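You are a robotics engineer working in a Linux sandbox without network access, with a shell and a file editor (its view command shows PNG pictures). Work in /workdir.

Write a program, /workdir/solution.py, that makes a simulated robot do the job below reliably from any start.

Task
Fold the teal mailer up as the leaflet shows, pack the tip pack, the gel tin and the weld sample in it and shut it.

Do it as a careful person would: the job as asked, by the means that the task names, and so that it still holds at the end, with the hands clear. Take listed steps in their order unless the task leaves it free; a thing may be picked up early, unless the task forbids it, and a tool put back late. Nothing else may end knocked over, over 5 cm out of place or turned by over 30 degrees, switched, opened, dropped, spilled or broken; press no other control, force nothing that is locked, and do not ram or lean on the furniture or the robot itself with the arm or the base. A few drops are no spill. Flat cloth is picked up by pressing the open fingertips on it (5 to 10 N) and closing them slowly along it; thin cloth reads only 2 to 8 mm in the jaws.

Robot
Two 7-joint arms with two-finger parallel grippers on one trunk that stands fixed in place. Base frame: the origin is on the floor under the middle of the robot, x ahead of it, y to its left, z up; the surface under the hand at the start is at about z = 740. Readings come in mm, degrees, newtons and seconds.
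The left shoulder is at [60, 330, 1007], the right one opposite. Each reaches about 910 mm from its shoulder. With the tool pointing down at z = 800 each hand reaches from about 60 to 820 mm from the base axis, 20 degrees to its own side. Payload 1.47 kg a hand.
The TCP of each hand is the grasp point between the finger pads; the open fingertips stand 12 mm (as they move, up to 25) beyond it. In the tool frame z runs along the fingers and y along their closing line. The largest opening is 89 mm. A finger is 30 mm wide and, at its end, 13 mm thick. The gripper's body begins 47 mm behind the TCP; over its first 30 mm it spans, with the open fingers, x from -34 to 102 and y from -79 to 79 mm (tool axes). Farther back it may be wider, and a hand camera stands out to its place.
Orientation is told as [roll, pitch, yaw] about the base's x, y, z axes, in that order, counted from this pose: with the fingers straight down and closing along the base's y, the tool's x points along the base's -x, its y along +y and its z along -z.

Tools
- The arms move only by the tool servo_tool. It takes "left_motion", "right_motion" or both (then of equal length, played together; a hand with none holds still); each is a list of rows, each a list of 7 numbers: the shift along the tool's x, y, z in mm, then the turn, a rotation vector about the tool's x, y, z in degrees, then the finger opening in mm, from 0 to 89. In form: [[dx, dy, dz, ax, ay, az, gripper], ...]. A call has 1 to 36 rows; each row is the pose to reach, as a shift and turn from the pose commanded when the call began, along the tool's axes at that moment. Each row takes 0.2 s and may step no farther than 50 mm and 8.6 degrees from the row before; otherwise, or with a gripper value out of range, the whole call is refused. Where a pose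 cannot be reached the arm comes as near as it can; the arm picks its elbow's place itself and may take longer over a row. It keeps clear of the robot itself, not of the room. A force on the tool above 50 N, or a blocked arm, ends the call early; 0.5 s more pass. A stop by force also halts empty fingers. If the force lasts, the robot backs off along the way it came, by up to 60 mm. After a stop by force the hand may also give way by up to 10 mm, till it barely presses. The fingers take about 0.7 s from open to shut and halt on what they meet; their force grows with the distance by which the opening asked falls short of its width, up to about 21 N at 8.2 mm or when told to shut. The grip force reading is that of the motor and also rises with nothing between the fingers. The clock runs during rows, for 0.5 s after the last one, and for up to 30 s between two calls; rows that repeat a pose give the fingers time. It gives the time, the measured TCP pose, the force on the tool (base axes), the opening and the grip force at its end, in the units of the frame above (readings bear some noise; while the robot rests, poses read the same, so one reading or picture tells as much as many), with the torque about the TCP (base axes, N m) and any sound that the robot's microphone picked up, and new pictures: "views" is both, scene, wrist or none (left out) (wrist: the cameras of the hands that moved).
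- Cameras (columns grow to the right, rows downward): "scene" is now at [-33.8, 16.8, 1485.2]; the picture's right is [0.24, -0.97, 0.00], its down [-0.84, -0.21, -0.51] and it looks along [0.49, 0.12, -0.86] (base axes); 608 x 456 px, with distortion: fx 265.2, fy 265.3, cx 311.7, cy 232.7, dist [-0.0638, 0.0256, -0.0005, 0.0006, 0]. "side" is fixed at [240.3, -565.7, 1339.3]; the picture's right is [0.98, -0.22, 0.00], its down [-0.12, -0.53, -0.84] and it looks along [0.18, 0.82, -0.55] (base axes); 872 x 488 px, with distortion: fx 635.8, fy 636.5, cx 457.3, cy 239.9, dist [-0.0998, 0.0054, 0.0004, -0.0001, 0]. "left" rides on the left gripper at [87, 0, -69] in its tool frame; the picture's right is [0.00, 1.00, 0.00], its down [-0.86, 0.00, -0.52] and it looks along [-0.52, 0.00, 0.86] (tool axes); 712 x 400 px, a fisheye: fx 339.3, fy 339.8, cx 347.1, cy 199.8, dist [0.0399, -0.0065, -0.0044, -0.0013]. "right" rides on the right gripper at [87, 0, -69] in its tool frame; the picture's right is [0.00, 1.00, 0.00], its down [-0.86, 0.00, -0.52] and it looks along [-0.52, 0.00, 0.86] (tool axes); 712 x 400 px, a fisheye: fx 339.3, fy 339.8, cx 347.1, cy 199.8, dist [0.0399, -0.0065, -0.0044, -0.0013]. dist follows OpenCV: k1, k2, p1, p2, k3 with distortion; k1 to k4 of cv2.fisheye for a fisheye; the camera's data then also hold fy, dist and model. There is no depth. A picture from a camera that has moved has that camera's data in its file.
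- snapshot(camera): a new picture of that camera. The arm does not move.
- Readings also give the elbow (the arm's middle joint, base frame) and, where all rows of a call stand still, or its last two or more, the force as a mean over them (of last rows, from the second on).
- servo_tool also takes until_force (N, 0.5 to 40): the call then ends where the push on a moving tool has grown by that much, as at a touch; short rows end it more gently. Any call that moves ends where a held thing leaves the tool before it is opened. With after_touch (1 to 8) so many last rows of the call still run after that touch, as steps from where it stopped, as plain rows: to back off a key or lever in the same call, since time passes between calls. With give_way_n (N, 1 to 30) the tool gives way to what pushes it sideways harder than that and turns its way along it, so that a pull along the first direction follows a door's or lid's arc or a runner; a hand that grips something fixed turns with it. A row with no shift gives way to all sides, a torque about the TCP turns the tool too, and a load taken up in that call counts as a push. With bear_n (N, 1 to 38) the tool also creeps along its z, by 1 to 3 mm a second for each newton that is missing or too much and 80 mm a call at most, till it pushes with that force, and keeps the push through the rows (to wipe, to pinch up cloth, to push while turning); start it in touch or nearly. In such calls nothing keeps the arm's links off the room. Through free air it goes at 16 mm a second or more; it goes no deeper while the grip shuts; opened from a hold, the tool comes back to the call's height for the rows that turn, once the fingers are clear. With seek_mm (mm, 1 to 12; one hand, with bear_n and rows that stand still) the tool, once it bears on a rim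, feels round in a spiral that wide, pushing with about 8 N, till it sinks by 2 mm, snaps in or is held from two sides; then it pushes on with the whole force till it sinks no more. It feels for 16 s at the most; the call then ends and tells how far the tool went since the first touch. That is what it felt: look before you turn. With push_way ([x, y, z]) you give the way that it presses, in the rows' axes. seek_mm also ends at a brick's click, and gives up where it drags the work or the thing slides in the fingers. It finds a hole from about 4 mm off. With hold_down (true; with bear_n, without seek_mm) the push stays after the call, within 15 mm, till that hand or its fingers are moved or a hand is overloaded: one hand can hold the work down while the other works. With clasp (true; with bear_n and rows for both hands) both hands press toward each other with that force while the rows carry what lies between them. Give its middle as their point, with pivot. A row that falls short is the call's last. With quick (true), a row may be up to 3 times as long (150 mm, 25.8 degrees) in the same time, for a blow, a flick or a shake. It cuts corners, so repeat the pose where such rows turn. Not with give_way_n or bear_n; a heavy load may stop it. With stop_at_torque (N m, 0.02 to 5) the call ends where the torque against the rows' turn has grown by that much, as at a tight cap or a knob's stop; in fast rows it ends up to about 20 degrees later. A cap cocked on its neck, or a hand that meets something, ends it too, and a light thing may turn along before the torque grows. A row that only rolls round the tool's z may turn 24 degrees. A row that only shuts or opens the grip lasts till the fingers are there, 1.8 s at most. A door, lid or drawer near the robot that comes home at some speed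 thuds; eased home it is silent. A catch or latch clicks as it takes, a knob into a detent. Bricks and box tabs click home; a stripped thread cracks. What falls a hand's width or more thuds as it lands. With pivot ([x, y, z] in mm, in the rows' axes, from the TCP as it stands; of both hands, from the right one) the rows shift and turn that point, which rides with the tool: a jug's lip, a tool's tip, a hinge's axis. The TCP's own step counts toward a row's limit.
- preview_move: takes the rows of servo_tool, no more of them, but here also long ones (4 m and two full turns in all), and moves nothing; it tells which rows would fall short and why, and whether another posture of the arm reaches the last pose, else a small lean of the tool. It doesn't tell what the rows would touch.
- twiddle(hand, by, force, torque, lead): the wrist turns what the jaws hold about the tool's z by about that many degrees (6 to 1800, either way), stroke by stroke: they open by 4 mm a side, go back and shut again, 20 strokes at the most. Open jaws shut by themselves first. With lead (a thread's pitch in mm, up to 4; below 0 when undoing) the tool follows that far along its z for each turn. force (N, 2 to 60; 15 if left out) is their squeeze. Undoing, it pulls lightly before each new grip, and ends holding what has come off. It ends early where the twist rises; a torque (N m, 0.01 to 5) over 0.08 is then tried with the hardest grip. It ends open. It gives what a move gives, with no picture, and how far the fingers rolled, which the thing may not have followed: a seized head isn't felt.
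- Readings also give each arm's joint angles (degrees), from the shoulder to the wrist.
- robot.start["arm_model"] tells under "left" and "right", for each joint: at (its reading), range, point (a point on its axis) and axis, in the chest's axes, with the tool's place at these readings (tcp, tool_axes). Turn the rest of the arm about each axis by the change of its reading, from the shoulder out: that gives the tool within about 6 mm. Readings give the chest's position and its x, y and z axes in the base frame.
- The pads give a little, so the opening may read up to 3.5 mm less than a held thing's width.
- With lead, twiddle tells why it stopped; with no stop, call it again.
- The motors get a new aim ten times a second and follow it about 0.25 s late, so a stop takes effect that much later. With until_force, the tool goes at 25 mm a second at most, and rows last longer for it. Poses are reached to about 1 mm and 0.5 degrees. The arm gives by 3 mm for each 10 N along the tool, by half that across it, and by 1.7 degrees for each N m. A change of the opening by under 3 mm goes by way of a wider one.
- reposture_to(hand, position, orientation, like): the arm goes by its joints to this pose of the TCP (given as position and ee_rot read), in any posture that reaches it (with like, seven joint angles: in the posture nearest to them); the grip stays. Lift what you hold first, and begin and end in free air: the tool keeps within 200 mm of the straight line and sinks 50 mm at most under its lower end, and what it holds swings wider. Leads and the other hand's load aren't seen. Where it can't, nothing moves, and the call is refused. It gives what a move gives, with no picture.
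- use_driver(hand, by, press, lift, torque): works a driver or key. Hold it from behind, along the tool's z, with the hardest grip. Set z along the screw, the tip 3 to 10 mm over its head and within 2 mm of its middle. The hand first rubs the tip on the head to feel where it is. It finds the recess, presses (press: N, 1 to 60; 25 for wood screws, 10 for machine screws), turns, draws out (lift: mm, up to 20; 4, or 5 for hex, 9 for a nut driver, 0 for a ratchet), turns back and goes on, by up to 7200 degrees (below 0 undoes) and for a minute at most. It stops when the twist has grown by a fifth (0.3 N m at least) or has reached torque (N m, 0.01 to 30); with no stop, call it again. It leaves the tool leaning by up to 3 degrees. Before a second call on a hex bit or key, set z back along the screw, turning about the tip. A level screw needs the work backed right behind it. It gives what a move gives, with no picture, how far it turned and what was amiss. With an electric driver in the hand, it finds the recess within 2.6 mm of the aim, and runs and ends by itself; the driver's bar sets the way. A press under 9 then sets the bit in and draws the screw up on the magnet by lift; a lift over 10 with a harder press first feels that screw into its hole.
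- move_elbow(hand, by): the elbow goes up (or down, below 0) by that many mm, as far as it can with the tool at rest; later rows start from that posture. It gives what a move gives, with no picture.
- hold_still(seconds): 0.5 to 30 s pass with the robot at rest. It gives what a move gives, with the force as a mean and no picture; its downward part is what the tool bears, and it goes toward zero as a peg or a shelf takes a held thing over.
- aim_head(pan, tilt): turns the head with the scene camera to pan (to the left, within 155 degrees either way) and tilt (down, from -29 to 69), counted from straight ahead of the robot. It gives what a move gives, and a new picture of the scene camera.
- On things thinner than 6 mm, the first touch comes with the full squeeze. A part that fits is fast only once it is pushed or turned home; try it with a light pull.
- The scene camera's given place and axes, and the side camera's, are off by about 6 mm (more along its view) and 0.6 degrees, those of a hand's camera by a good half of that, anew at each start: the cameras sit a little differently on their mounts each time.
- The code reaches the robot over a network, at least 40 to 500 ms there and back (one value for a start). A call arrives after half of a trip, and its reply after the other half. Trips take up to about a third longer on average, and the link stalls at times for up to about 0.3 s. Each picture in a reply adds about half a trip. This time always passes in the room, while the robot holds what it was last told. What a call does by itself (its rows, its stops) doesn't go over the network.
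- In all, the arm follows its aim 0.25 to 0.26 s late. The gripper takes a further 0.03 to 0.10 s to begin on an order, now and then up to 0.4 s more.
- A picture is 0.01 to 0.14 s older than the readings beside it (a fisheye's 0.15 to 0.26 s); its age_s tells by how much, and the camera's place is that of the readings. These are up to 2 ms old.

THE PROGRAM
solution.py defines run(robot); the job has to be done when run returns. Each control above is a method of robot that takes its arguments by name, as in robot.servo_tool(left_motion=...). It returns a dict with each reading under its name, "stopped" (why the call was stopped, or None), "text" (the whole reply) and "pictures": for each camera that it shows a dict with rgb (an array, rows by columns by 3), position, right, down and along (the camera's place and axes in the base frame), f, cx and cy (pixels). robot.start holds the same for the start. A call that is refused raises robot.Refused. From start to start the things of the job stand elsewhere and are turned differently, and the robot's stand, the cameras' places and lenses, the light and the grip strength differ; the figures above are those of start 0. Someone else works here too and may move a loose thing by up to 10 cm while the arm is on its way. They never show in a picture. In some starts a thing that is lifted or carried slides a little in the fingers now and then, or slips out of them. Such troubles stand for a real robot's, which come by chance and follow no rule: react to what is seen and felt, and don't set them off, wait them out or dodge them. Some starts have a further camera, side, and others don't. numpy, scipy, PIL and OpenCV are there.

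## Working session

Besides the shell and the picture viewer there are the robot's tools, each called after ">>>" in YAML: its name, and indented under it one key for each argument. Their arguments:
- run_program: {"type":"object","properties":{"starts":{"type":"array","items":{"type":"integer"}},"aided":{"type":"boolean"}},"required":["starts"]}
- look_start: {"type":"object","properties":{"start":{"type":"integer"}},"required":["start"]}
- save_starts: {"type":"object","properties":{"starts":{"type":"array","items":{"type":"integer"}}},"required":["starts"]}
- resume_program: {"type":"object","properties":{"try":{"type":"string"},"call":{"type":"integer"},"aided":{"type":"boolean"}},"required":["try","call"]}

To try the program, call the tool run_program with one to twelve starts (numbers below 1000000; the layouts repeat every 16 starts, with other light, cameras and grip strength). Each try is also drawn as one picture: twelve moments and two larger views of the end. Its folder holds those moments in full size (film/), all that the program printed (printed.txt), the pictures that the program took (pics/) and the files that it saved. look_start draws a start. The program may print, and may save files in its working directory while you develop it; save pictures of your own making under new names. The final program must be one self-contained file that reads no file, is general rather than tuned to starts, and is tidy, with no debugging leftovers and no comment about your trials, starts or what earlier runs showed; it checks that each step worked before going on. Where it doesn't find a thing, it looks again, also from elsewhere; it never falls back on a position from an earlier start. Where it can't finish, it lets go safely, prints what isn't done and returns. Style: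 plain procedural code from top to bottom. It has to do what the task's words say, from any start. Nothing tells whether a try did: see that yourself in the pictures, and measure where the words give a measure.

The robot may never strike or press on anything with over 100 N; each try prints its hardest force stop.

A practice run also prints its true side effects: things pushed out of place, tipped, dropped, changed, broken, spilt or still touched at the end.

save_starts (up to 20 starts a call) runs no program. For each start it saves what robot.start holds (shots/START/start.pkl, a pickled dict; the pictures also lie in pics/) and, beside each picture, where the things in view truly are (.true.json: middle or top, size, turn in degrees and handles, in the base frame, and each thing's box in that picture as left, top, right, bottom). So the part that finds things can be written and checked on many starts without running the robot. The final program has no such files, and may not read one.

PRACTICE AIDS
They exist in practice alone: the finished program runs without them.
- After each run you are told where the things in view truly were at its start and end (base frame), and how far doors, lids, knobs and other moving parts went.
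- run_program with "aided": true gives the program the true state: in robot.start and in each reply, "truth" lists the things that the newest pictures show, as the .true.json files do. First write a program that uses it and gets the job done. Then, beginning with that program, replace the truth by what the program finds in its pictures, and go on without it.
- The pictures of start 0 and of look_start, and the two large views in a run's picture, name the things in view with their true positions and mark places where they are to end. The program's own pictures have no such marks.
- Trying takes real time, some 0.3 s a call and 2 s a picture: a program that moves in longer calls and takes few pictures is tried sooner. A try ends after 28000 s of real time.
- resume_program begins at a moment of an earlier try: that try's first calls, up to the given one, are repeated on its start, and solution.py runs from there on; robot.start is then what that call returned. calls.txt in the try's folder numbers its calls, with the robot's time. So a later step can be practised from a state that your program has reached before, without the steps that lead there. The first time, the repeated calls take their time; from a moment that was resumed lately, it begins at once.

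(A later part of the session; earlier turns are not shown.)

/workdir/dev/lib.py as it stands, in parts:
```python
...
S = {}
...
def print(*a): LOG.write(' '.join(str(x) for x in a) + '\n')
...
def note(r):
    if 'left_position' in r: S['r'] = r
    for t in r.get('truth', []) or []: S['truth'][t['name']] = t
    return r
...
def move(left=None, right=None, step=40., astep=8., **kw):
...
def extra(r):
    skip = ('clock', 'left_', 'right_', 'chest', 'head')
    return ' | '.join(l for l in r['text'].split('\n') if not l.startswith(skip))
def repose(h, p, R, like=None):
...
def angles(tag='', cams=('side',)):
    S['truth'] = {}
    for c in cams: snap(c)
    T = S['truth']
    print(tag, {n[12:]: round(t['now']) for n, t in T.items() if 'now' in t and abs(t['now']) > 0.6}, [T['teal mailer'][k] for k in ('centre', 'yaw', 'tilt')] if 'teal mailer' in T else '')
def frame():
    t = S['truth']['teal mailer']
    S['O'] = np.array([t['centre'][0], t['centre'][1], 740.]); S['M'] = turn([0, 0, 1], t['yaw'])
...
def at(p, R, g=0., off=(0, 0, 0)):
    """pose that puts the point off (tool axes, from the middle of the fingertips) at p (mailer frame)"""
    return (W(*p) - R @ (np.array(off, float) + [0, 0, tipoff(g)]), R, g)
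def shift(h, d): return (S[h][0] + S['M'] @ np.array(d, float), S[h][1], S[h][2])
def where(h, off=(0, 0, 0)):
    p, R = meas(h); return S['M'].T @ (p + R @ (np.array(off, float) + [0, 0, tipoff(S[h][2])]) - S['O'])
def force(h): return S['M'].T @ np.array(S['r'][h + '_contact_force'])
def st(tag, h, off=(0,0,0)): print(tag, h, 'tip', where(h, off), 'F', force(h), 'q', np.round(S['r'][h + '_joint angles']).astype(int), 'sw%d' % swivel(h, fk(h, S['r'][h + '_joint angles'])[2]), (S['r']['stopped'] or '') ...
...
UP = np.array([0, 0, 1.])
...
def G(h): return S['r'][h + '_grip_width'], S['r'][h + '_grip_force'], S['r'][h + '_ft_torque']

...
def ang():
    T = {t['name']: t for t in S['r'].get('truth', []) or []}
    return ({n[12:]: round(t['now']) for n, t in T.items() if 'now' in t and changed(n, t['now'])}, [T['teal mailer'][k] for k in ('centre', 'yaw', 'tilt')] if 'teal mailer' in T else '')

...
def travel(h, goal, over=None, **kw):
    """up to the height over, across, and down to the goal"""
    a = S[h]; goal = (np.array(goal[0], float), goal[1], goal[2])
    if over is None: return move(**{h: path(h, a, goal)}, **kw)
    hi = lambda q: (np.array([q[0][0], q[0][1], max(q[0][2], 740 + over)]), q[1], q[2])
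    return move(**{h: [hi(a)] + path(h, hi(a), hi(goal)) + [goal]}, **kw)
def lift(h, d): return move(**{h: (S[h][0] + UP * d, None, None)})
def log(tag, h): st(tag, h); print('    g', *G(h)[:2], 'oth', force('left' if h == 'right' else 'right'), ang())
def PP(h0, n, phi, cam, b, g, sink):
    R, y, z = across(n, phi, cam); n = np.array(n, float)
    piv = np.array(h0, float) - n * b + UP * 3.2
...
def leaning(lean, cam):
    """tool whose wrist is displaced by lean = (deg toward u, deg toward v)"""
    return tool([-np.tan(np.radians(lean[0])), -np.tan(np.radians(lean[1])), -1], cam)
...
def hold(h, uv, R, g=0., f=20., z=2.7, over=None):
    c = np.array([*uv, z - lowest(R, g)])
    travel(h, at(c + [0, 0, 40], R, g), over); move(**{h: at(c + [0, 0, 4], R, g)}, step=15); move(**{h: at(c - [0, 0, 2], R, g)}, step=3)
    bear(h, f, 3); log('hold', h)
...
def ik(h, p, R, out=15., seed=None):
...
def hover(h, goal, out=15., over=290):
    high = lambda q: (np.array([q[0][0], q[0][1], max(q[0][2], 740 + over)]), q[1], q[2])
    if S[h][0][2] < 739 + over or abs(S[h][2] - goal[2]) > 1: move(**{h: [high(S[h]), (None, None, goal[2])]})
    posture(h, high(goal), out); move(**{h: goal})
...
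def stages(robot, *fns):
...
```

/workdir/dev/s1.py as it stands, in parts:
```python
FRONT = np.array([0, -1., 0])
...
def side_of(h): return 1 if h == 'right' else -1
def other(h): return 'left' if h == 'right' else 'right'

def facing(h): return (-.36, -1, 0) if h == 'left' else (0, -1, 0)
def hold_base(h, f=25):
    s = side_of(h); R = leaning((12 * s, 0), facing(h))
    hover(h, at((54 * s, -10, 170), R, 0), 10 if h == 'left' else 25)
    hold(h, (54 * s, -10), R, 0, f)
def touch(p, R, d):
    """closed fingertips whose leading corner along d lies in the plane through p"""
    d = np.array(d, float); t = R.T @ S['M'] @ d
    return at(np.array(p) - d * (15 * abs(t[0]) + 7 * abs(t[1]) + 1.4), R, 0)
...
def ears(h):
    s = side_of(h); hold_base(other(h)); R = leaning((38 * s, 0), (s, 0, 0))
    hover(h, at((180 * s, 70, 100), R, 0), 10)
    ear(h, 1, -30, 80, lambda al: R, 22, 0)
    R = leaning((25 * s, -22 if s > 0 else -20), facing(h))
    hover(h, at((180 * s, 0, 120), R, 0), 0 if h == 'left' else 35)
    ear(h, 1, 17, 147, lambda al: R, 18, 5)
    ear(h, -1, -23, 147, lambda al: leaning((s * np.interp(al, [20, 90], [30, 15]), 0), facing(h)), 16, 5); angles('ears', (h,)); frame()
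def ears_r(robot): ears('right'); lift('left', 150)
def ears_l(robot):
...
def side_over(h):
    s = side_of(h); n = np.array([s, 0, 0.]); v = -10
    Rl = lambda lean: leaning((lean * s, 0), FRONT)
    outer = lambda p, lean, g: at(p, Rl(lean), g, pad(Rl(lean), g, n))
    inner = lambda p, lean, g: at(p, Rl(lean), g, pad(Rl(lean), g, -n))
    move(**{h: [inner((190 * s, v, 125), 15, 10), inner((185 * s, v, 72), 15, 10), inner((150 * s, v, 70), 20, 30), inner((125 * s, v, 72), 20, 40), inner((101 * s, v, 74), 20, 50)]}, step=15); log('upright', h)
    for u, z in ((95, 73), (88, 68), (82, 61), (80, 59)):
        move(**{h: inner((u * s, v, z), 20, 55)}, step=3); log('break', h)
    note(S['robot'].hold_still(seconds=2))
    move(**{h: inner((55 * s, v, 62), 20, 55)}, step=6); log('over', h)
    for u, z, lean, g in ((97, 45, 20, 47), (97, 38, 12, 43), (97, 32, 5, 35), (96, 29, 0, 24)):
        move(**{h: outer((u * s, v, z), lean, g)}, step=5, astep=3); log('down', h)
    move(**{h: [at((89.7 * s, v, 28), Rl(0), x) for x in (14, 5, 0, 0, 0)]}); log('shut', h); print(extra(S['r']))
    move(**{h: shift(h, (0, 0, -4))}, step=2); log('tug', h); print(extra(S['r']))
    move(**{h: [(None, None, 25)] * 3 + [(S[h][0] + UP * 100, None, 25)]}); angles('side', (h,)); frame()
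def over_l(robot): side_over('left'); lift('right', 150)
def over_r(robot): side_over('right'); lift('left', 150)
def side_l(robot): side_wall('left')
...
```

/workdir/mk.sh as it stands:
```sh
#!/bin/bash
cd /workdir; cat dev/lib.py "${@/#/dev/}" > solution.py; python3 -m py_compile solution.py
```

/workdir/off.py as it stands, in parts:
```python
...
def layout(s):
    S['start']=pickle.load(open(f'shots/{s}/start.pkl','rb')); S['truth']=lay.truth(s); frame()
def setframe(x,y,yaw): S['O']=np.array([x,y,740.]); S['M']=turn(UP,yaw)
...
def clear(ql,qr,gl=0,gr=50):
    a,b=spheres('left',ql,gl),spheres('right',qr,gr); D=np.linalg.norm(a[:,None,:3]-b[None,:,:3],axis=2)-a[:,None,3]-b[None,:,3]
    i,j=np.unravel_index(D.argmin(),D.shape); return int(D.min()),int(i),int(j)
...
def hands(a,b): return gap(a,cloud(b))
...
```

>>> resume_program:
  try: "036_start0"
  call: 162
  aided: true

```text
start 0: the program ran to its end; ended at 385 s after 17 calls; force stops 0; side effects: none; picture: runs/037_start0/film.png
truly, at the start (base frame, mm): teal mailer middle [403.0, 233.0, 741.0], turned -86.0 degrees; tip pack middle [325.0, -50.0, 748.0], turned 165.0 degrees; teal mailer inside top [407.0, 234.0, 743.0], turned -86.0 degrees; gel tin middle [529.0, 3.0, 749.0], turned -124.0 degrees; weld sample middle [588.0, -79.0, 749.0], turned 147.0 degrees; teal mailer right inner wall middle [416.0, 48.0, 741.0], turned to -0.0 degrees (shut 90.0, open 0.0); teal mailer right wall top middle [414.0, 79.0, 741.0], turned to -0.0 degrees (shut 90.0, open 0.0); teal mailer right outer wall middle [412.0, 111.0, 741.0], turned to -0.0 degrees (shut 90.0, open 0.0); teal mailer right back ear middle [490.0, 127.0, 741.0], turned to 0.0 degrees (shut 90.0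, open 0.0); teal mailer back wall middle [483.0, 239.0, 741.0], turned to -0.0 degrees (shut 90.0, open 0.0); teal mailer left back ear middle [474.0, 351.0, 741.0], turned to 0.0 degrees (shut 90.0, open 0.0); teal mailer left outer wall middle [394.0, 356.0, 741.0], turned to -0.0 degrees (shut 90.0, open 0.0); teal mailer right front ear middle [332.0, 116.0, 741.0], turned to -0.0 degrees (shut 90.0, open 0.0); teal mailer lid middle [562.0, 245.0, 741.0], turned to -0.0 degrees (shut 90.0, open 0.0); teal mailer left wall top middle [392.0, 388.0, 741.0], turned to -0.0 degrees (shut 90.0, open 0.0); teal mailer front wall middle [323.0, 228.0, 741.0], turned to 0.0 degrees (shut 90.0, open 0.0)
truly, at the end (base frame, mm): teal mailer middle [358.0, 245.0, 741.0], turned -89.0 degrees; tip pack middle [325.0, -50.0, 748.0], turned 165.0 degrees; teal mailer inside top [362.0, 245.0, 743.0], turned -89.0 degrees; gel tin middle [529.0, 3.0, 749.0], turned -124.0 degrees; weld sample middle [588.0, -79.0, 749.0], turned 147.0 degrees; teal mailer left inner wall middle [356.0, 347.0, 806.0], turned to 66.4 degrees (shut 90.0, open 0.0); teal mailer left lid wing middle [427.0, 349.0, 848.0], turned to 0.1 degrees (shut 90.0, open 0.0); teal mailer right lid wing middle [431.0, 143.0, 848.0], turned to 0.3 degrees (shut 90.0, open 0.0); teal mailer left wall top middle [356.0, 373.0, 791.0], turned to 36.4 degrees (shut 90.0, open 0.0); teal mailer lid middle [429.0, 246.0, 848.0], turned to 1.0 degrees (shut 90.0, open 0.0); teal mailer tuck flap middle [444.0, 247.0, 921.0], turned to -5.9 degrees (shut 90.0, open 0.0); teal mailer left front ear middle [322.0, 336.0, 773.0], turned to 85.6 degrees (shut 90.0, open 0.0); teal mailer left back ear middle [391.0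, 337.0, 773.0], turned to 85.8 degrees (shut 90.0, open 0.0); teal mailer left outer wall middle [356.0, 356.0, 765.0], turned to 53.1 degrees (shut 90.0, open 0.0); teal mailer right front ear middle [325.0, 152.0, 773.0], turned to 85.4 degrees (shut 90.0, open 0.0); teal mailer right back ear middle [395.0, 153.0, 773.0], turned to 82.9 degrees (shut 90.0, open 0.0)
truly, parts that move: teal mailer right inner wall turns from 90 (shut) to 0 (open) degrees: -0 at the start, -0 to 0.2 on the way, 0.2 at the end; teal mailer right wall top turns from 90 (shut) to 0 (open) degrees: -0 at the start, -0.3 to -0 on the way, -0.3 at the end; teal mailer right outer wall turns from 90 (shut) to 0 (open) degrees: -0 at the start, -0 to 0.1 on the way, 0.1 at the end; teal mailer right back ear turns from 90 (shut) to 0 (open) degrees: 0 at the start, 0 to 82.9 on the way, 82.9 at the end; teal mailer back wall turns from 90 (shut) to 0 (open) degrees: -0 at the start, -0 to 79.7 on the way, 79.6 at the end; teal mailer left back ear turns from 90 (shut) to 0 (open) degrees: 0 at the start, 0 to 108.6 on the way, 85.8 at the end; teal mailer left outer wall turns from 90 (shut) to 0 (open) degrees: -0 at the start, -0.1 to 93.4 on the way, 53.1 at the end; teal mailer right front ear turns from 90 (shut) to 0 (open) degrees: -0 at the start, -0 to 85.6 on the way, 85.4 at the end
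```

```bash
cd /workdir && ./lg 1
```

```text
== /workdir/runs/037_start0
upR L tip [-125.1 -8.7 66.2] F [-0.9 1.5 -0.5] q [-38 -15 17 158 32 48 136] sw-4 
 g 49.4 0.0 oth [ 2.3 -0.1 20. ] ({L outer:89, L fr ear:89, L bk ear:89}, [359, 246, 741], -89, 0])
break L tip [-121.5 -9.2 64.7] F [-1.6 1.2 1. ] q [-37 -15 18 158 32 48 136] sw-4 
 g 54.9 0.0 oth [ 2.5 -0.3 20.3] ({L top:6, L inner:24, L outer:90, L fr ear:90, L bk ear:91}, [359, 246, 741], -89, 0])
break L tip [-114.8 -9. 61. ] F [-2.6 -0.7 4.2] q [-36 -15 18 158 34 47 137] sw-4 
 g 55.8 0.4 oth [ 1.8 -0.4 20.2] ({L top:11, L inner:37, L outer:93, L fr ear:102, L bk ear:106}, [359, 246, 741], -89, 0])
break L tip [-108.3 -8.8 56.4] F [-1.3 -2.1 11.6] q [-36 -14 18 159 35 46 136] sw-4 
 g 56.8 3.1 oth [ 1.2 -0.4 19.7] ({L top:29, L inner:44, L fr ear:104, L bk ear:109}, [359, 246, 741], -89, 0])
break L tip [-106.9 -8.8 53.1] F [-0.1 -3.2 8.6] q [-35 -14 19 159 35 45 136] sw-4 
 g 56.2 2.8 oth [ 2. 0.4 19.7] ({L top:56, L inner:35}, [359, 246, 741], -89, 0])
over L tip [-81.4 -9.1 53.7] F [-1.5 0.5 3. ] q [-32 -16 21 161 38 44 140] sw-5 
 g 56.1 0.1 oth [ 1.9 -0. 19.2] ({L inner:32, L fr ear:98, L bk ear:101}, [359, 246, 741], -89, 0])
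down L tip [-75.9 -10. 53.9] F [-0.3 -0.1 1.7] q [-32 -16 22 161 38 45 140] sw-6 
 g 47.2 0.6 oth [ 2.2 -0.6 20.1] ({L inner:37, L outer:91, L fr ear:95, L bk ear:94}, [359, 246, 741], -89, 0])
down L tip [-75.6 -8.6 43.9] F [ 0.1 -0.6 2.5] q [-31 -17 28 163 34 38 149] sw-8 
 g 42.9 0.2 oth [ 1. 0.1 19.3] ({L top:66, L inner:49, L outer:88, L fr ear:90, L bk ear:89}, [359, 246, 741], -89, 0])
down L tip [-79.4 -8.7 34.4] F [1.2 0.1 2.4] q [-32 -17 34 164 28 33 158] sw-9 
 g 35.7 0.6 oth [ 1.7 -0.1 20.1] ({L top:69, L inner:68}, [359, 246, 741], -89, 0])
down L tip [-83.7 -8.5 29.9] F [ 1.4 -0.3 2.7] q [-34 -17 39 165 22 30 166] sw-10 
 g 24.8 1.3 oth [ 1.7 0.6 19.3] ({L top:66, L inner:88}, [359, 246, 741], -89, 0])
shut L tip [-90.5 -8.6 28.4] F [2.7 1.1 2.5] q [-35 -17 38 165 21 30 165] sw-10 
 g 9.0 18.8 oth [ 0.7 -0.8 19.7] ({L top:61, L inner:119, L outer:90}, [359, 246, 741], -89, 0])
L joints allow a turn about the tools z of:[360, -30]
tug L tip [-90.6 -8.6 28.4] F [ 1.1 -4.6 15.1] q [-35 -17 38 165 21 30 165] sw-10 
 g 9.0 18.9 oth [-1.2 0. 18.3] ({L top:59, L inner:120, fr:78}, [359, 247, 741], -89, 0])
L joints allow a turn about the tools z of:[360, -20]
side {R fr ear:85, R bk ear:83, fr:78, L inner:66, bk:80, L top:36, L fr ear:86} [359, 247, 741], -89, 0]
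== checkpoint over_l 385.2
```

```bash
cd /workdir && python3 - <<'E'
s=open('dev/s1.py').read()
s+='''
def restore(robot):
    h = 'left'; lift('right', 10); hold('right', (54, -22), leaning((12, -3), FRONT), 0, 22)
    R = leaning((-15, 0), facing(h)); P = lambda v, z: touch((-60, v, z), R, (0, 1, 0))
    travel(h, P(-75, 90), 110); move(left=P(-70, 42)); move(left=P(-48.5, 42), step=8); log('front', h); note(robot.hold_still(seconds=3)); move(left=P(-70, 42), step=8); log('free', h)
    R = leaning((-10, 0), facing(h)); P = lambda v, z: touch((-40, v, z), R, (0, -1, 0))
    move(left=[shift(h, (-20, 0, 100)), P(-30, 290), P(125, 290), P(115, 200)]); angles('behind', ('side', 'right'))
    move(left=P(29, 200), step=15); log('back', h); note(robot.hold_still(seconds=3)); move(left=P(100, 200), step=15); log('free', h)
    move(left=[P(100, 290), shift(h, (-150, 0, 90)), shift(h, (-150, -110, 40))]); angles('restored', (h,)); frame()
'''
open('dev/s1.py','w').write(s)
E
cat > dev/m.py <<'E'
def main(robot): stages(robot, first, second, carry, front, back, ears_r, ears_l, restore, side_l, over_l)
E
./mk.sh s1.py m.py && ./rs 31 ears_l
```

```text
try 031_start0 call (0.0, 138)
```

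>>> resume_program:
  try: "031_start0"
  call: 138
  aided: true

```text
start 0: the program ran to its end; ended at 419 s after 62 calls; force stops 0; side effects: none; picture: runs/038_start0/film.png
truly, at the start (base frame, mm): teal mailer middle [403.0, 233.0, 741.0], turned -86.0 degrees; tip pack middle [325.0, -50.0, 748.0], turned 165.0 degrees; teal mailer inside top [407.0, 234.0, 743.0], turned -86.0 degrees; gel tin middle [529.0, 3.0, 749.0], turned -124.0 degrees; weld sample middle [588.0, -79.0, 749.0], turned 147.0 degrees; teal mailer right inner wall middle [416.0, 48.0, 741.0], turned to -0.0 degrees (shut 90.0, open 0.0); teal mailer right wall top middle [414.0, 79.0, 741.0], turned to -0.0 degrees (shut 90.0, open 0.0); teal mailer right outer wall middle [412.0, 111.0, 741.0], turned to -0.0 degrees (shut 90.0, open 0.0); teal mailer right back ear middle [490.0, 127.0, 741.0], turned to 0.0 degrees (shut 90.0, open 0.0); teal mailer back wall middle [483.0, 239.0, 741.0], turned to -0.0 degrees (shut 90.0, open 0.0); teal mailer left back ear middle [474.0, 351.0, 741.0], turned to 0.0 degrees (shut 90.0, open 0.0); teal mailer left outer wall middle [394.0, 356.0, 741.0], turned to -0.0 degrees (shut 90.0, open 0.0); teal mailer right front ear middle [332.0, 116.0, 741.0], turned to -0.0 degrees (shut 90.0, open 0.0); teal mailer lid middle [562.0, 245.0, 741.0], turned to -0.0 degrees (shut 90.0, open 0.0); teal mailer left wall top middle [392.0, 388.0, 741.0], turned to -0.0 degrees (shut 90.0, open 0.0); teal mailer front wall middle [323.0, 228.0, 741.0], turned to 0.0 degrees (shut 90.0, open 0.0)
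truly, at the end (base frame, mm): teal mailer middle [344.0, 246.0, 741.0], turned -97.0 degrees; tip pack middle [325.0, -50.0, 748.0], turned 165.0 degrees; teal mailer inside top [348.0, 245.0, 743.0], turned -97.0 degrees; gel tin middle [529.0, 3.0, 749.0], turned -124.0 degrees; weld sample middle [588.0, -79.0, 749.0], turned 147.0 degrees; teal mailer left lid wing middle [417.0, 341.0, 849.0], turned to 0.1 degrees (shut 90.0, open 0.0); teal mailer left inner wall middle [356.0, 349.0, 808.0], turned to 53.6 degrees (shut 90.0, open 0.0); teal mailer tuck flap middle [410.0, 238.0, 924.0], turned to 1.8 degrees (shut 90.0, open 0.0); teal mailer right lid wing middle [394.0, 136.0, 849.0], turned to -1.3 degrees (shut 90.0, open 0.0); teal mailer lid middle [405.0, 239.0, 849.0], turned to 2.2 degrees (shut 90.0, open 0.0); teal mailer left front ear middle [322.0, 341.0, 772.0], turned to 85.6 degrees (shut 90.0, open 0.0); teal mailer left back ear middle [387.0, 333.0, 771.0], turned to 85.8 degrees (shut 90.0, open 0.0); teal mailer left outer wall middle [357.0, 357.0, 764.0], turned to 51.6 degrees (shut 90.0, open 0.0); teal mailer right front ear middle [301.0, 159.0, 772.0], turned to 86.2 degrees (shut 90.0, open 0.0); teal mailer right back ear middle [366.0, 148.0, 771.0], turned to 76.3 degrees (shut 90.0, open 0.0); teal mailer back wall middle [399.0, 240.0, 770.0], turned to 83.6 degrees (shut 90.0, open 0.0)
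truly, parts that move: teal mailer right inner wall turns from 90 (shut) to 0 (open) degrees: -0 at the start, -0 to 0.3 on the way, 0.3 at the end; teal mailer right wall top turns from 90 (shut) to 0 (open) degrees: -0 at the start, -0.3 to -0 on the way, -0.3 at the end; teal mailer right outer wall turns from 90 (shut) to 0 (open) degrees: -0 at the start, -0 to 0.8 on the way, 0.3 at the end; teal mailer right back ear turns from 90 (shut) to 0 (open) degrees: 0 at the start, 0 to 82.9 on the way, 76.3 at the end; teal mailer back wall turns from 90 (shut) to 0 (open) degrees: -0 at the start, -0 to 85.7 on the way, 83.6 at the end; teal mailer left back ear turns from 90 (shut) to 0 (open) degrees: 0 at the start, 0 to 105.9 on the way, 85.8 at the end; teal mailer left outer wall turns from 90 (shut) to 0 (open) degrees: -0 at the start, -0.1 to 91.6 on the way, 51.6 at the end; teal mailer right front ear turns from 90 (shut) to 0 (open) degrees: -0 at the start, -0 to 86.3 on the way, 86.2 at the end
```

```bash
cd /workdir && ./lg 1 | grep -v "^in\|^table" | sed 's/q \[[^]]*\] sw[-0-9]*//; s/oth \[[^]]*\]//' | paste -sd' ' | sed 's/)\s*/)\n/g' | cut -c1-230
```

```text
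== /workdir/runs/038_start0 hold R tip [ 52.4 -17.9 3.3] F [ 7. 2.1 19.9]    g 0.0 15.4  ({fr:82}, [344, 245, 741], -95, 0])
fr L tip [-60.8 -67.7 40.4] F [-1.7 -4.5 0.6]    g 0.0 16.8  ({fr:93}, [349, 246, 741], -98, 0])
free L tip [-60.6 -88. 41.4] F [-0.1 0.1 0.2]    g 0.0 17.3  ({fr:82}, [349, 246, 741], -99, 0])
behind {R fr ear:86, R bk ear:83, fr:82, bk:79, tuck flap:-6, lid:1} [349, 246, 741], -99, 0] bk L tip [-41. 47.4 201.4] F [-0.1 3.7 1. ]    g 0.0 17.9  ({R bk ear:77, tuck flap:12, bk:85, R lid wing:-4, lid:9}, [346, 247, 741], -
free L tip [-41.6 117.4 200.6] F [-0.3 0.9 0. ]    g 0.0 17.1  ({tuck flap:2, R lid wing:-1, lid:2}, [345, 247, 741], -96, 0])
restored {R fr ear:86, R bk ear:76, bk:86, fr:82, R lid wing:-1, lid:2, L bk ear:86, L fr ear:86} [345, 247, 741], -96, 0] == checkpoint restore 342.5 lifted L tip [-186.4 -9.3 37.4] F [-5.8 0.1 2.6]    g 41.5 3.9  ({L inner:16, L
lifted L tip [-161.3 -9.5 62.1] F [-4.4 -3.7 6.3]    g 40.8 1.5  ({L inner:54, L top:12}, [345, 247, 741], -97, 0])
released L tip [-204.2 -9.2 15.2] F [-0.8 0.2 -0.2]    g 40.1 0.1  ({L inner:28, L top:2}, [345, 247, 741], -97, 0])
scooped L tip [-147.9 -10.1 47.1] F [-2.5 0.1 -0.9]    g 40.4 0.9  ({L inner:50, L top:12, L outer:10}, [345, 247, 741], -97, 0])
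grasped L tip [-165.7 -10. 40.1] F [-2.2 -1.2 0.2]    g 3.2 17.9  ({L inner:48}, [345, 247, 741], -97, 0])
half L tip [-139.7 -10.8 78.3] F [-1.6 -2.6 -0.6]    g 3.2 18.0  ({L inner:23, L top:4, L outer:51}, [345, 247, 741], -96, 0])
up L tip [-93.8 -9.7 92.9] F [-5.7 -1.8 -0.7]    g 3.2 18.5  ({L inner:-7, L top:2, L outer:91, L fr ear:98, L bk ear:105}, [346, 248, 741], -97, 0])
opened L tip [-136. -9.6 80.3] F [ 0.2 -0.2 -1.3]    g 16.0 0.2  ({L inner:10, L top:4, L outer:55, L fr ear:86, L bk ear:86}, [345, 247, 741], -97, 0])
off L tip [-190.7 -11.1 131.1] F [ 0.1 -0.6 0. ]    g 16.0 0.1  ({}, [345, 247, 741], -97, 0])
== checkpoint side_l 390.3 upR L tip [-124.6 -9.2 65.7] F [-0.6 0.6 0.3]    g 49.7 0.2  ({L outer:90, L fr ear:90, L bk ear:90}, [345, 247, 741], -97, 0])
break L tip [-122. -9.2 64.2] F [-1.1 1.4 1.8]    g 55.3 0.1  ({L top:10, L inner:20}, [345, 247, 741], -97, 0])
break L tip [-115.2 -9.5 60.7] F [-2.3 -0.4 4.3]    g 55.8 1.1  ({L top:19, L inner:35, L fr ear:95, L bk ear:97}, [345, 247, 741], -97, 0])
break L tip [-108.2 -9.2 54.9] F [-1.5 -1.4 7.4]    g 57.3 2.7  ({L top:50, L inner:28, bk:84}, [345, 247, 741], -97, 0])
break L tip [-106. -9.4 52.1] F [ 0.2 -1.6 7. ]    g 57.3 2.4  ({L top:68, L inner:24}, [345, 247, 741], -97, 0])
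over L tip [-81.4 -10.1 52.7] F [ 0.1 -0.7 1.5]    g 56.6 0.6  ({L top:66, L fr ear:90, L bk ear:90}, [345, 247, 741], -97, 0])
down L tip [-75.2 -9.4 53.6] F [-0.7 0. 0.3]    g 46.7 0.3  ({}, [345, 247, 741], -97, 0])
down L tip [-76.3 -8.3 43.9] F [0.1 0.5 2. ]    g 43.4 0.6  ({L top:73, L inner:40}, [345, 247, 741], -97, 0])
down L tip [-78.9 -9.3 34.2] F [ 0.8 -0.5 1.8]    g 34.7 0.4  ({L top:78, L inner:57}, [345, 247, 741], -97, 0])
down L tip [-83.9 -9.1 30.7] F [-0. 0.4 2.3]    g 24.5 1.4  ({L top:82, L inner:72}, [345, 247, 741], -97, 0])
shut L tip [-88.7 -8.8 30.3] F [ 1.5 -2.4 6.3]    g 15.6 16.6  ({L top:77, L inner:92, L outer:89}, [345, 248, 741], -97, 0])
L joints allow a turn about the tools z of:[360, -30] tug L tip [-88.7 -8.8 30.3] F [ 1.3 -5.8 16.9]    g 14.9 16.4  ({}, [345, 248, 741], -97, 0])
L joints allow a turn about the tools z of:[360, -30] side {R fr ear:86, R bk ear:76, fr:82, bk:84, L inner:54, L top:45, R lid wing:-1, lid:2} [345, 248, 741], -97, 0] == checkpoint over_l 418.6
```

```bash
cd /workdir && cat > t1.py <<'E'
exec(open('off.py').read())
layout(0)
for x0,y0 in ((360,240),(400,170),(350,350),(400,350),(350,170)):
    setframe(x0,y0,-90); print('==',x0,y0)
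    for h,cam,u,outs in (('right',(1,0,0),62,(0,20,40)),('right',(-1,0,0),65,(20,)),('left',(-1,0,0),-62,(10,))):
      for lean in (0,15):
        s=side_of(h); R=leaning((lean*s,0),cam); P=at((u,-51.5,33),R,0)
        for out in outs:
            q,e=ik(h,P[0],P[1],out)
            o=other(h); Ro=leaning((0,0),FRONT); Po=at((-s*78,-10,34),Ro,36); qo,eo=ik(o,Po[0],Po[1],0 if o=='left' else 30)
            print(h,cam,lean,out,q.round().astype(int),round(e,1),'| hands',hands(P,Po),'arms',clear(*( (q,qo) if h=='left' else (qo,q))), qo.round().astype(int), round(eo,1))
E
python3 t1.py
```

```text
== 360 240
right (1, 0, 0) 0 0 [ 64  30   0 105   0  45 154] 0.0 | hands (13, 'box') arms (24, 29, 34) [  14  -15  -13  165   -7   30 -173] 0.0
right (1, 0, 0) 0 20 [ 33  36  35 104 -27  49 171] 0.0 | hands (13, 'box') arms (24, 29, 34) [  14  -15  -13  165   -7   30 -173] 0.0
right (1, 0, 0) 0 40 [ 31  37  38 104 -30  50 173] 0.1 | hands (13, 'box') arms (24, 29, 34) [  14  -15  -13  165   -7   30 -173] 0.0
right (1, 0, 0) 15 0 [ 63  24   0 120  17  23 138] 0.0 | hands (30, 'box') arms (51, 29, 34) [  14  -15  -13  165   -7   30 -173] 0.0
right (1, 0, 0) 15 20 [ 22  31  40 119 -27  25 169] 0.0 | hands (30, 'box') arms (51, 29, 34) [  14  -15  -13  165   -7   30 -173] 0.0
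right (1, 0, 0) 15 40 [ 18  34  44 119 -33  27 173] 0.1 | hands (30, 'box') arms (51, 29, 34) [  14  -15  -13  165   -7   30 -173] 0.0
right (-1, 0, 0) 0 20 [ 32  36  36 105 -27  48  -9] 0.0 | hands (-8, 'cam') arms (-6, 29, 40) [  14  -15  -13  165   -7   30 -173] 0.0
right (-1, 0, 0) 15 20 [ 21  31  41 120 -28  25 -10] 0.0 | hands (11, 'cam') arms (13, 29, 40) [  14  -15  -13  165   -7   30 -173] 0.0
left (-1, 0, 0) 0 10 [ 25 -25 -23 172 -18  33 109] 0.0 | hands (12, 'box') arms (24, 34, 31) [ 20  43  47 101 -38  54 -97] 0.0
left (-1, 0, 0) 15 10 [ 17 -24 -25 172  10  32  76] 0.0 | hands (30, 'box') arms (51, 34, 31) [ 20  43  47 101 -38  54 -97] 0.0
== 400 170
right (1, 0, 0) 0 0 [ 57  24   0 115   0  41 147] 0.0 | hands (13, 'box') arms (24, 29, 34) [  14   -5    0  155    0   30 -166] 0.0
right (1, 0, 0) 0 20 [ 18  31  41 114 -29  45 166] 0.0 | hands (13, 'box') arms (24, 29, 34) [  14   -5    0  155    0   30 -166] 0.0
right (1, 0, 0) 0 40 [  8  37  53 113 -39  50 173] 0.1 | hands (13, 'box') arms (24, 29, 34) [  14   -5    0  155    0   30 -166] 0.0
right (1, 0, 0) 15 0 [ 55  19   0 128  23  22 125] 0.0 | hands (30, 'box') arms (51, 29, 34) [  14   -5    0  155    0   30 -166] 0.0
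right (1, 0, 0) 15 20 [  6  28  46 128 -25  23 160] 0.0 | hands (30, 'box') arms (51, 29, 34) [  14   -5    0  155    0   30 -166] 0.0
right (1, 0, 0) 15 40 [  5  28  48 128 -28  23 161] 0.2 | hands (30, 'box') arms (51, 29, 34) [  14   -5    0  155    0   30 -166] 0.0
right (-1, 0, 0) 0 20 [ 17  31  42 115 -29  45 -14] 0.0 | hands (-8, 'cam') arms (-6, 29, 40) [  14   -5    0  155    0   30 -166] 0.0
right (-1, 0, 0) 15 20 [  5  28  48 128 -26  23 -20] 0.0 | hands (11, 'cam') arms (13, 29, 40) [  14   -5    0  155    0   30 -166] 0.0
left (-1, 0, 0) 0 10 [ 57 -15 -42 162 -19  31 123] 0.0 | hands (12, 'box') arms (24, 34, 31) [   5   39   52  110  -40   51 -102] 0.0
left (-1, 0, 0) 15 10 [ 47 -16 -39 165  11  26  89] 0.0 | hands (30, 'box') arms (51, 34, 31) [   5   39   52  110  -40   51 -102] 0.0
== 350 350
right (1, 0, 0) 0 0 [ 69  49   0  73   0  58 159] 0.0 | hands (13, 'box') arms (16, 21, 25) [-19 -13   0 164   0  30 161] 0.0
right (1, 0, 0) 0 20 [ 52  52  26  73 -23  61 171] 0.0 | hands (13, 'box') arms (16, 21, 25) [-19 -13   0 164   0  30 161] 0.0
right (1, 0, 0) 0 40 [ 49  54  32  72 -28  62 173] 0.1 | hands (13, 'box') arms (16, 21, 25) [-19 -13   0 164   0  30 161] 0.0
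right (1, 0, 0) 15 0 [ 68  39   0  95  11  32 149] 0.0 | hands (30, 'box') arms (51, 29, 34) [-19 -13   0 164   0  30 161] 0.0
right (1, 0, 0) 15 20 [ 42  44  30  95 -24  34 171] 0.0 | hands (30, 'box') arms (51, 29, 34) [-19 -13   0 164   0  30 161] 0.0
right (1, 0, 0) 15 40 [ 40  45  33  94 -27  35 173] 0.1 | hands (30, 'box') arms (51, 29, 34) [-19 -13   0 164   0  30 161] 0.0
right (-1, 0, 0) 0 20 [ 52  51  26  74 -23  60  -9] 0.0 | hands (-8, 'cam') arms (-6, 29, 40) [-19 -13   0 164   0  30 161] 0.0
right (-1, 0, 0) 15 20 [ 42  43  30  96 -24  34  -9] 0.0 | hands (11, 'cam') arms (13, 29, 40) [-19 -13   0 164   0  30 161] 0.0
left (-1, 0, 0) 0 10 [  0 -25 -24 172 -18  33  83] 0.0 | hands (12, 'box') arms (24, 34, 31) [ 42  56  37  71 -34  64 -99] 0.0
left (-1, 0, 0) 15 10 [ -1 -19 -31 166   5  38  56] 0.0 | hands (30, 'box') arms (51, 34, 31) [ 42  56  37  71 -34  64 -99] 0.0
== 400 350
right (1, 0, 0) 0 0 [ 65  54   0  64   0  62 155] 0.0 | hands (13, 'box') arms (20, 21, 25) [-17  -4   0 154   0  30 163] 0.0
right (1, 0, 0) 0 20 [ 51  56  24  64 -22  64 165] 0.0 | hands (13, 'box') arms (20, 21, 25) [-17  -4   0 154   0  30 163] 0.0
right (1, 0, 0) 0 40 [ 41  63  46  62 -43  70 173] 0.0 | hands (13, 'box') arms (20, 21, 25) [-17  -4   0 154   0  30 163] 0.0
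right (1, 0, 0) 15 0 [ 63  43   0  89  11  36 145] 0.0 | hands (30, 'box') arms (51, 29, 34) [-17  -4   0 154   0  30 163] 0.0
right (1, 0, 0) 15 20 [ 41  47  28  88 -21  37 164] 0.0 | hands (30, 'box') arms (51, 29, 34) [-17  -4   0 154   0  30 163] 0.0
right (1, 0, 0) 15 40 [ 31  52  42  87 -37  41 173] 0.1 | hands (30, 'box') arms (51, 29, 34) [-17  -4   0 154   0  30 163] 0.0
right (-1, 0, 0) 0 20 [ 51  56  24  65 -22  64 -15] 0.0 | hands (-8, 'cam') arms (-6, 29, 40) [-17  -4   0 154   0  30 163] 0.0
right (-1, 0, 0) 15 20 [ 41  46  28  89 -21  37 -16] 0.0 | hands (11, 'cam') arms (13, 29, 40) [-17  -4   0 154   0  30 163] 0.0
left (-1, 0, 0) 0 10 [ 20 -16 -40 162 -19  31  88] 0.0 | hands (12, 'box') arms (24, 34, 31) [  43   60   35   61  -33   68 -105] 0.0
left (-1, 0, 0) 15 10 [ 26 -12 -53 158   6  37  60] 0.0 | hands (30, 'box') arms (51, 34, 31) [  43   60   35   61  -33   68 -105] 0.0
== 350 170
right (1, 0, 0) 0 0 [ 61  20   0 122   0  38 151] 0.0 | hands (13, 'box') arms (24, 29, 34) [  16  -14    0  165    0   30 -164] 0.0
right (1, 0, 0) 0 20 [ 17  28  46 120 -30  43 172] 0.0 | hands (13, 'box') arms (24, 29, 34) [  16  -14    0  165    0   30 -164] 0.0
right (1, 0, 0) 0 40 [ 16  29  47 120 -31  44 173] 0.1 | hands (13, 'box') arms (24, 29, 34) [  16  -14    0  165    0   30 -164] 0.0
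right (1, 0, 0) 15 0 [ 61  15   0 134  23  19 130] 0.0 | hands (30, 'box') arms (51, 29, 34) [  16  -14    0  165    0   30 -164] 0.0
right (1, 0, 0) 15 20 [ 14  21  43 135 -17  18 159] 0.1 | hands (30, 'box') arms (51, 29, 34) [  16  -14    0  165    0   30 -164] 0.0
right (1, 0, 0) 15 40 [  1  28  55 133 -36  22 173] 0.1 | hands (30, 'box') arms (51, 29, 34) [  16  -14    0  165    0   30 -164] 0.0
right (-1, 0, 0) 0 20 [ 16  28  47 121 -30  43  -8] 0.0 | hands (-8, 'cam') arms (-6, 29, 40) [  16  -14    0  165    0   30 -164] 0.0
right (-1, 0, 0) 15 20 [  3  25  53 134 -31  21 -11] 0.0 | hands (11, 'cam') arms (13, 29, 40) [  16  -14    0  165    0   30 -164] 0.0
left (-1, 0, 0) 0 10 [ 43 -24 -25 170 -19  32 125] 0.0 | hands (12, 'box') arms (24, 34, 31) [  3  36  57 117 -41  49 -95] 0.0
left (-1, 0, 0) 15 10 [ 32 -26 -23 175  11  27  91] 0.0 | hands (30, 'box') arms (51, 34, 31) [  3  36  57 117 -41  49 -95] 0.0
```

```bash
cd /workdir && python3 - <<'E'
s=open('dev/s1.py').read()
a=s.index("def hold_base(h, f=25):"); b=s.index("def touch(")
s=s[:a]+'''def hold_base(h):
    s = side_of(h); R = leaning((15 * s, 0), (s, 0, 0)); P = lambda v, z, g: at((54 * s, v, z), R, g)
    hover(h, P(-57, 110, 44), 10)
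    move(**{h: [P(-57, 70, 44), P(-57, 33, 44)]}, step=15); move(**{h: [P(-55, 33, 30), P(-53, 33, 16), P(-51.5, 33, 5)] + [P(-51.5, 33, 0)] * 3}); log('hold', h)
def let_go(h):
    move(**{h: [(None, None, 15), (None, None, 30), (None, None, 30), (S[h][0] + UP * 100, None, 30)]})
'''+s[b:]
s=s.replace("def ears_r(robot): ears('right'); lift('left', 150)","def ears_r(robot): ears('right'); let_go('left')")
a=s.index("def restore(robot):")
s=s[:a]+'''def restore(robot):
    h = 'left'
    R = leaning((-10, 0), facing(h)); P = lambda v, z: touch((-40, v, z), R, (0, -1, 0))
    move(left=[shift(h, (0, 0, 100)), P(-10, 290), P(125, 290), P(115, 200)]); angles('behind', ('side', 'right'))
    move(left=P(33, 200), step=15); log('back', h); note(robot.hold_still(seconds=3)); move(left=P(100, 200), step=15); log('free', h)
    move(left=[P(100, 290), shift(h, (-150, 0, 90)), shift(h, (-150, -110, 40))]); angles('restored', (h,)); frame()
'''
a=s.index("    for u, z, lean, g in ((97, 45"); b=s.index("def over_l")
s=s[:a]+'''    move(**{h: [outer((u * s, v, z), lean, g) for u, z, lean, g in ((97, 45, 20, 47), (97, 39, 12, 43), (97, 35, 5, 35), (96, 33, 0, 24))]}, step=5, astep=3); log('down', h)
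    move(**{h: [at((90 * s, v, z), Rl(0), x) for x, z in ((16, 34), (11, 36), (7, 38), (4, 40), (3, 40), (3, 40))]}); log('shut', h); print(extra(S['r']))
    for i in range(7):
        move(**{h: shift(h, (0, 0, -3))}, step=2); log('tug', h); print(extra(S['r']))
        if 'click' in S['r']['text'] or force(h)[2] > 30: break
    move(**{h: [(None, None, 25)] * 3 + [(S[h][0] + UP * 100, None, 25)]}); angles('side', (h,)); frame()
'''+s[b:]
s=s.replace("side_over('left'); lift('right', 150)","side_over('left'); let_go('right')").replace("side_over('right'); lift('left', 150)","side_over('right'); let_go('left')")
open('dev/s1.py','w').write(s)
s=open('dev/lib.py').read()
s=s.replace("""def log(tag, h): st(tag, h); print('    g', *G(h)[:2], 'oth', force('left' if h == 'right' else 'right'), ang())""",
"""def log(tag, h):
    a, c = ang(); q = np.round(S['r'][h + '_joint angles']).astype(int); old = S.get('centre'); S['centre'] = c
    print(tag, h[0], np.round(where(h)).astype(int), 'F', force(h), 'g', G(h)[0], 'oth', np.round(force('left' if h == 'right' else 'right')).astype(int), a or '', c if c != old else '', q if abs(q).max() > 168 else '', S['r'].get('sound', '') or '')""")
s=s.replace("if not l.startswith(skip))","if not l.startswith(skip) and 'joints allow' not in l)")
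open('dev/lib.py','w').write(s)
E
./mk.sh s1.py m.py && ./rs 27 back
```

```text
try 027_start0 call (0.0, 68)
```

>>> resume_program:
  try: "027_start0"
  call: 68
  aided: true

```text
start 0: the program ran to its end; ended at 419 s after 114 calls; force stops 0; side effects: none; picture: runs/039_start0/film.png
truly, at the start (base frame, mm): teal mailer middle [403.0, 233.0, 741.0], turned -86.0 degrees; tip pack middle [325.0, -50.0, 748.0], turned 165.0 degrees; teal mailer inside top [407.0, 234.0, 743.0], turned -86.0 degrees; gel tin middle [529.0, 3.0, 749.0], turned -124.0 degrees; weld sample middle [588.0, -79.0, 749.0], turned 147.0 degrees; teal mailer right inner wall middle [416.0, 48.0, 741.0], turned to -0.0 degrees (shut 90.0, open 0.0); teal mailer right wall top middle [414.0, 79.0, 741.0], turned to -0.0 degrees (shut 90.0, open 0.0); teal mailer right outer wall middle [412.0, 111.0, 741.0], turned to -0.0 degrees (shut 90.0, open 0.0); teal mailer right back ear middle [490.0, 127.0, 741.0], turned to 0.0 degrees (shut 90.0, open 0.0); teal mailer back wall middle [483.0, 239.0, 741.0], turned to -0.0 degrees (shut 90.0, open 0.0); teal mailer left back ear middle [474.0, 351.0, 741.0], turned to 0.0 degrees (shut 90.0, open 0.0); teal mailer left outer wall middle [394.0, 356.0, 741.0], turned to -0.0 degrees (shut 90.0, open 0.0); teal mailer right front ear middle [332.0, 116.0, 741.0], turned to -0.0 degrees (shut 90.0, open 0.0); teal mailer lid middle [562.0, 245.0, 741.0], turned to -0.0 degrees (shut 90.0, open 0.0); teal mailer left wall top middle [392.0, 388.0, 741.0], turned to -0.0 degrees (shut 90.0, open 0.0); teal mailer front wall middle [323.0, 228.0, 741.0], turned to 0.0 degrees (shut 90.0, open 0.0)
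truly, at the end (base frame, mm): teal mailer middle [360.0, 257.0, 741.0], turned -89.0 degrees; tip pack middle [325.0, -50.0, 748.0], turned 165.0 degrees; teal mailer inside top [364.0, 257.0, 743.0], turned -89.0 degrees; gel tin middle [529.0, 3.0, 749.0], turned -124.0 degrees; weld sample middle [588.0, -79.0, 749.0], turned 147.0 degrees; teal mailer left inner wall middle [359.0, 378.0, 821.0], turned to 7.1 degrees (shut 90.0, open 0.0); teal mailer left lid wing middle [429.0, 361.0, 848.0], turned to 0.1 degrees (shut 90.0, open 0.0); teal mailer left wall top middle [358.0, 386.0, 790.0], turned to 45.7 degrees (shut 90.0, open 0.0); teal mailer left front ear middle [326.0, 348.0, 772.0], turned to 85.6 degrees (shut 90.0, open 0.0); teal mailer left back ear middle [394.0, 351.0, 773.0], turned to 78.9 degrees (shut 90.0, open 0.0); teal mailer left outer wall middle [359.0, 368.0, 764.0], turned to 51.3 degrees (shut 90.0, open 0.0); teal mailer lid middle [431.0, 258.0, 848.0], turned to 1.9 degrees (shut 90.0, open 0.0); teal mailer front wall middle [305.0, 256.0, 770.0], turned to 82.3 degrees (shut 90.0, open 0.0); teal mailer right front ear middle [324.0, 151.0, 771.0], turned to 48.5 degrees (shut 90.0, open 0.0); teal mailer tuck flap middle [446.0, 258.0, 921.0], turned to -6.8 degrees (shut 90.0, open 0.0); teal mailer right lid wing middle [432.0, 155.0, 848.0], turned to 0.3 degrees (shut 90.0, open 0.0)
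truly, parts that move: teal mailer right inner wall turns from 90 (shut) to 0 (open) degrees: -0 at the start, -0 to 0.4 on the way, 0.4 at the end; teal mailer right wall top turns from 90 (shut) to 0 (open) degrees: -0 at the start, -0.3 to 2.1 on the way, 0.9 at the end; teal mailer right outer wall turns from 90 (shut) to 0 (open) degrees: -0 at the start, -3.2 to 2.2 on the way, 0.6 at the end; teal mailer right back ear turns from 90 (shut) to 0 (open) degrees: 0 at the start, -8.3 to 16.8 on the way, 3.8 at the end; teal mailer back wall turns from 90 (shut) to 0 (open) degrees: -0 at the start, -0 to 92.8 on the way, 79.1 at the end; teal mailer left back ear turns from 90 (shut) to 0 (open) degrees: 0 at the start, -8.3 to 135.5 on the way, 78.9 at the end; teal mailer left outer wall turns from 90 (shut) to 0 (open) degrees: -0 at the start, -4.5 to 90.5 on the way, 51.3 at the end; teal mailer right front ear turns from 90 (shut) to 0 (open) degrees: -0 at the start, -1 to 84.4 on the way, 48.5 at the end
```

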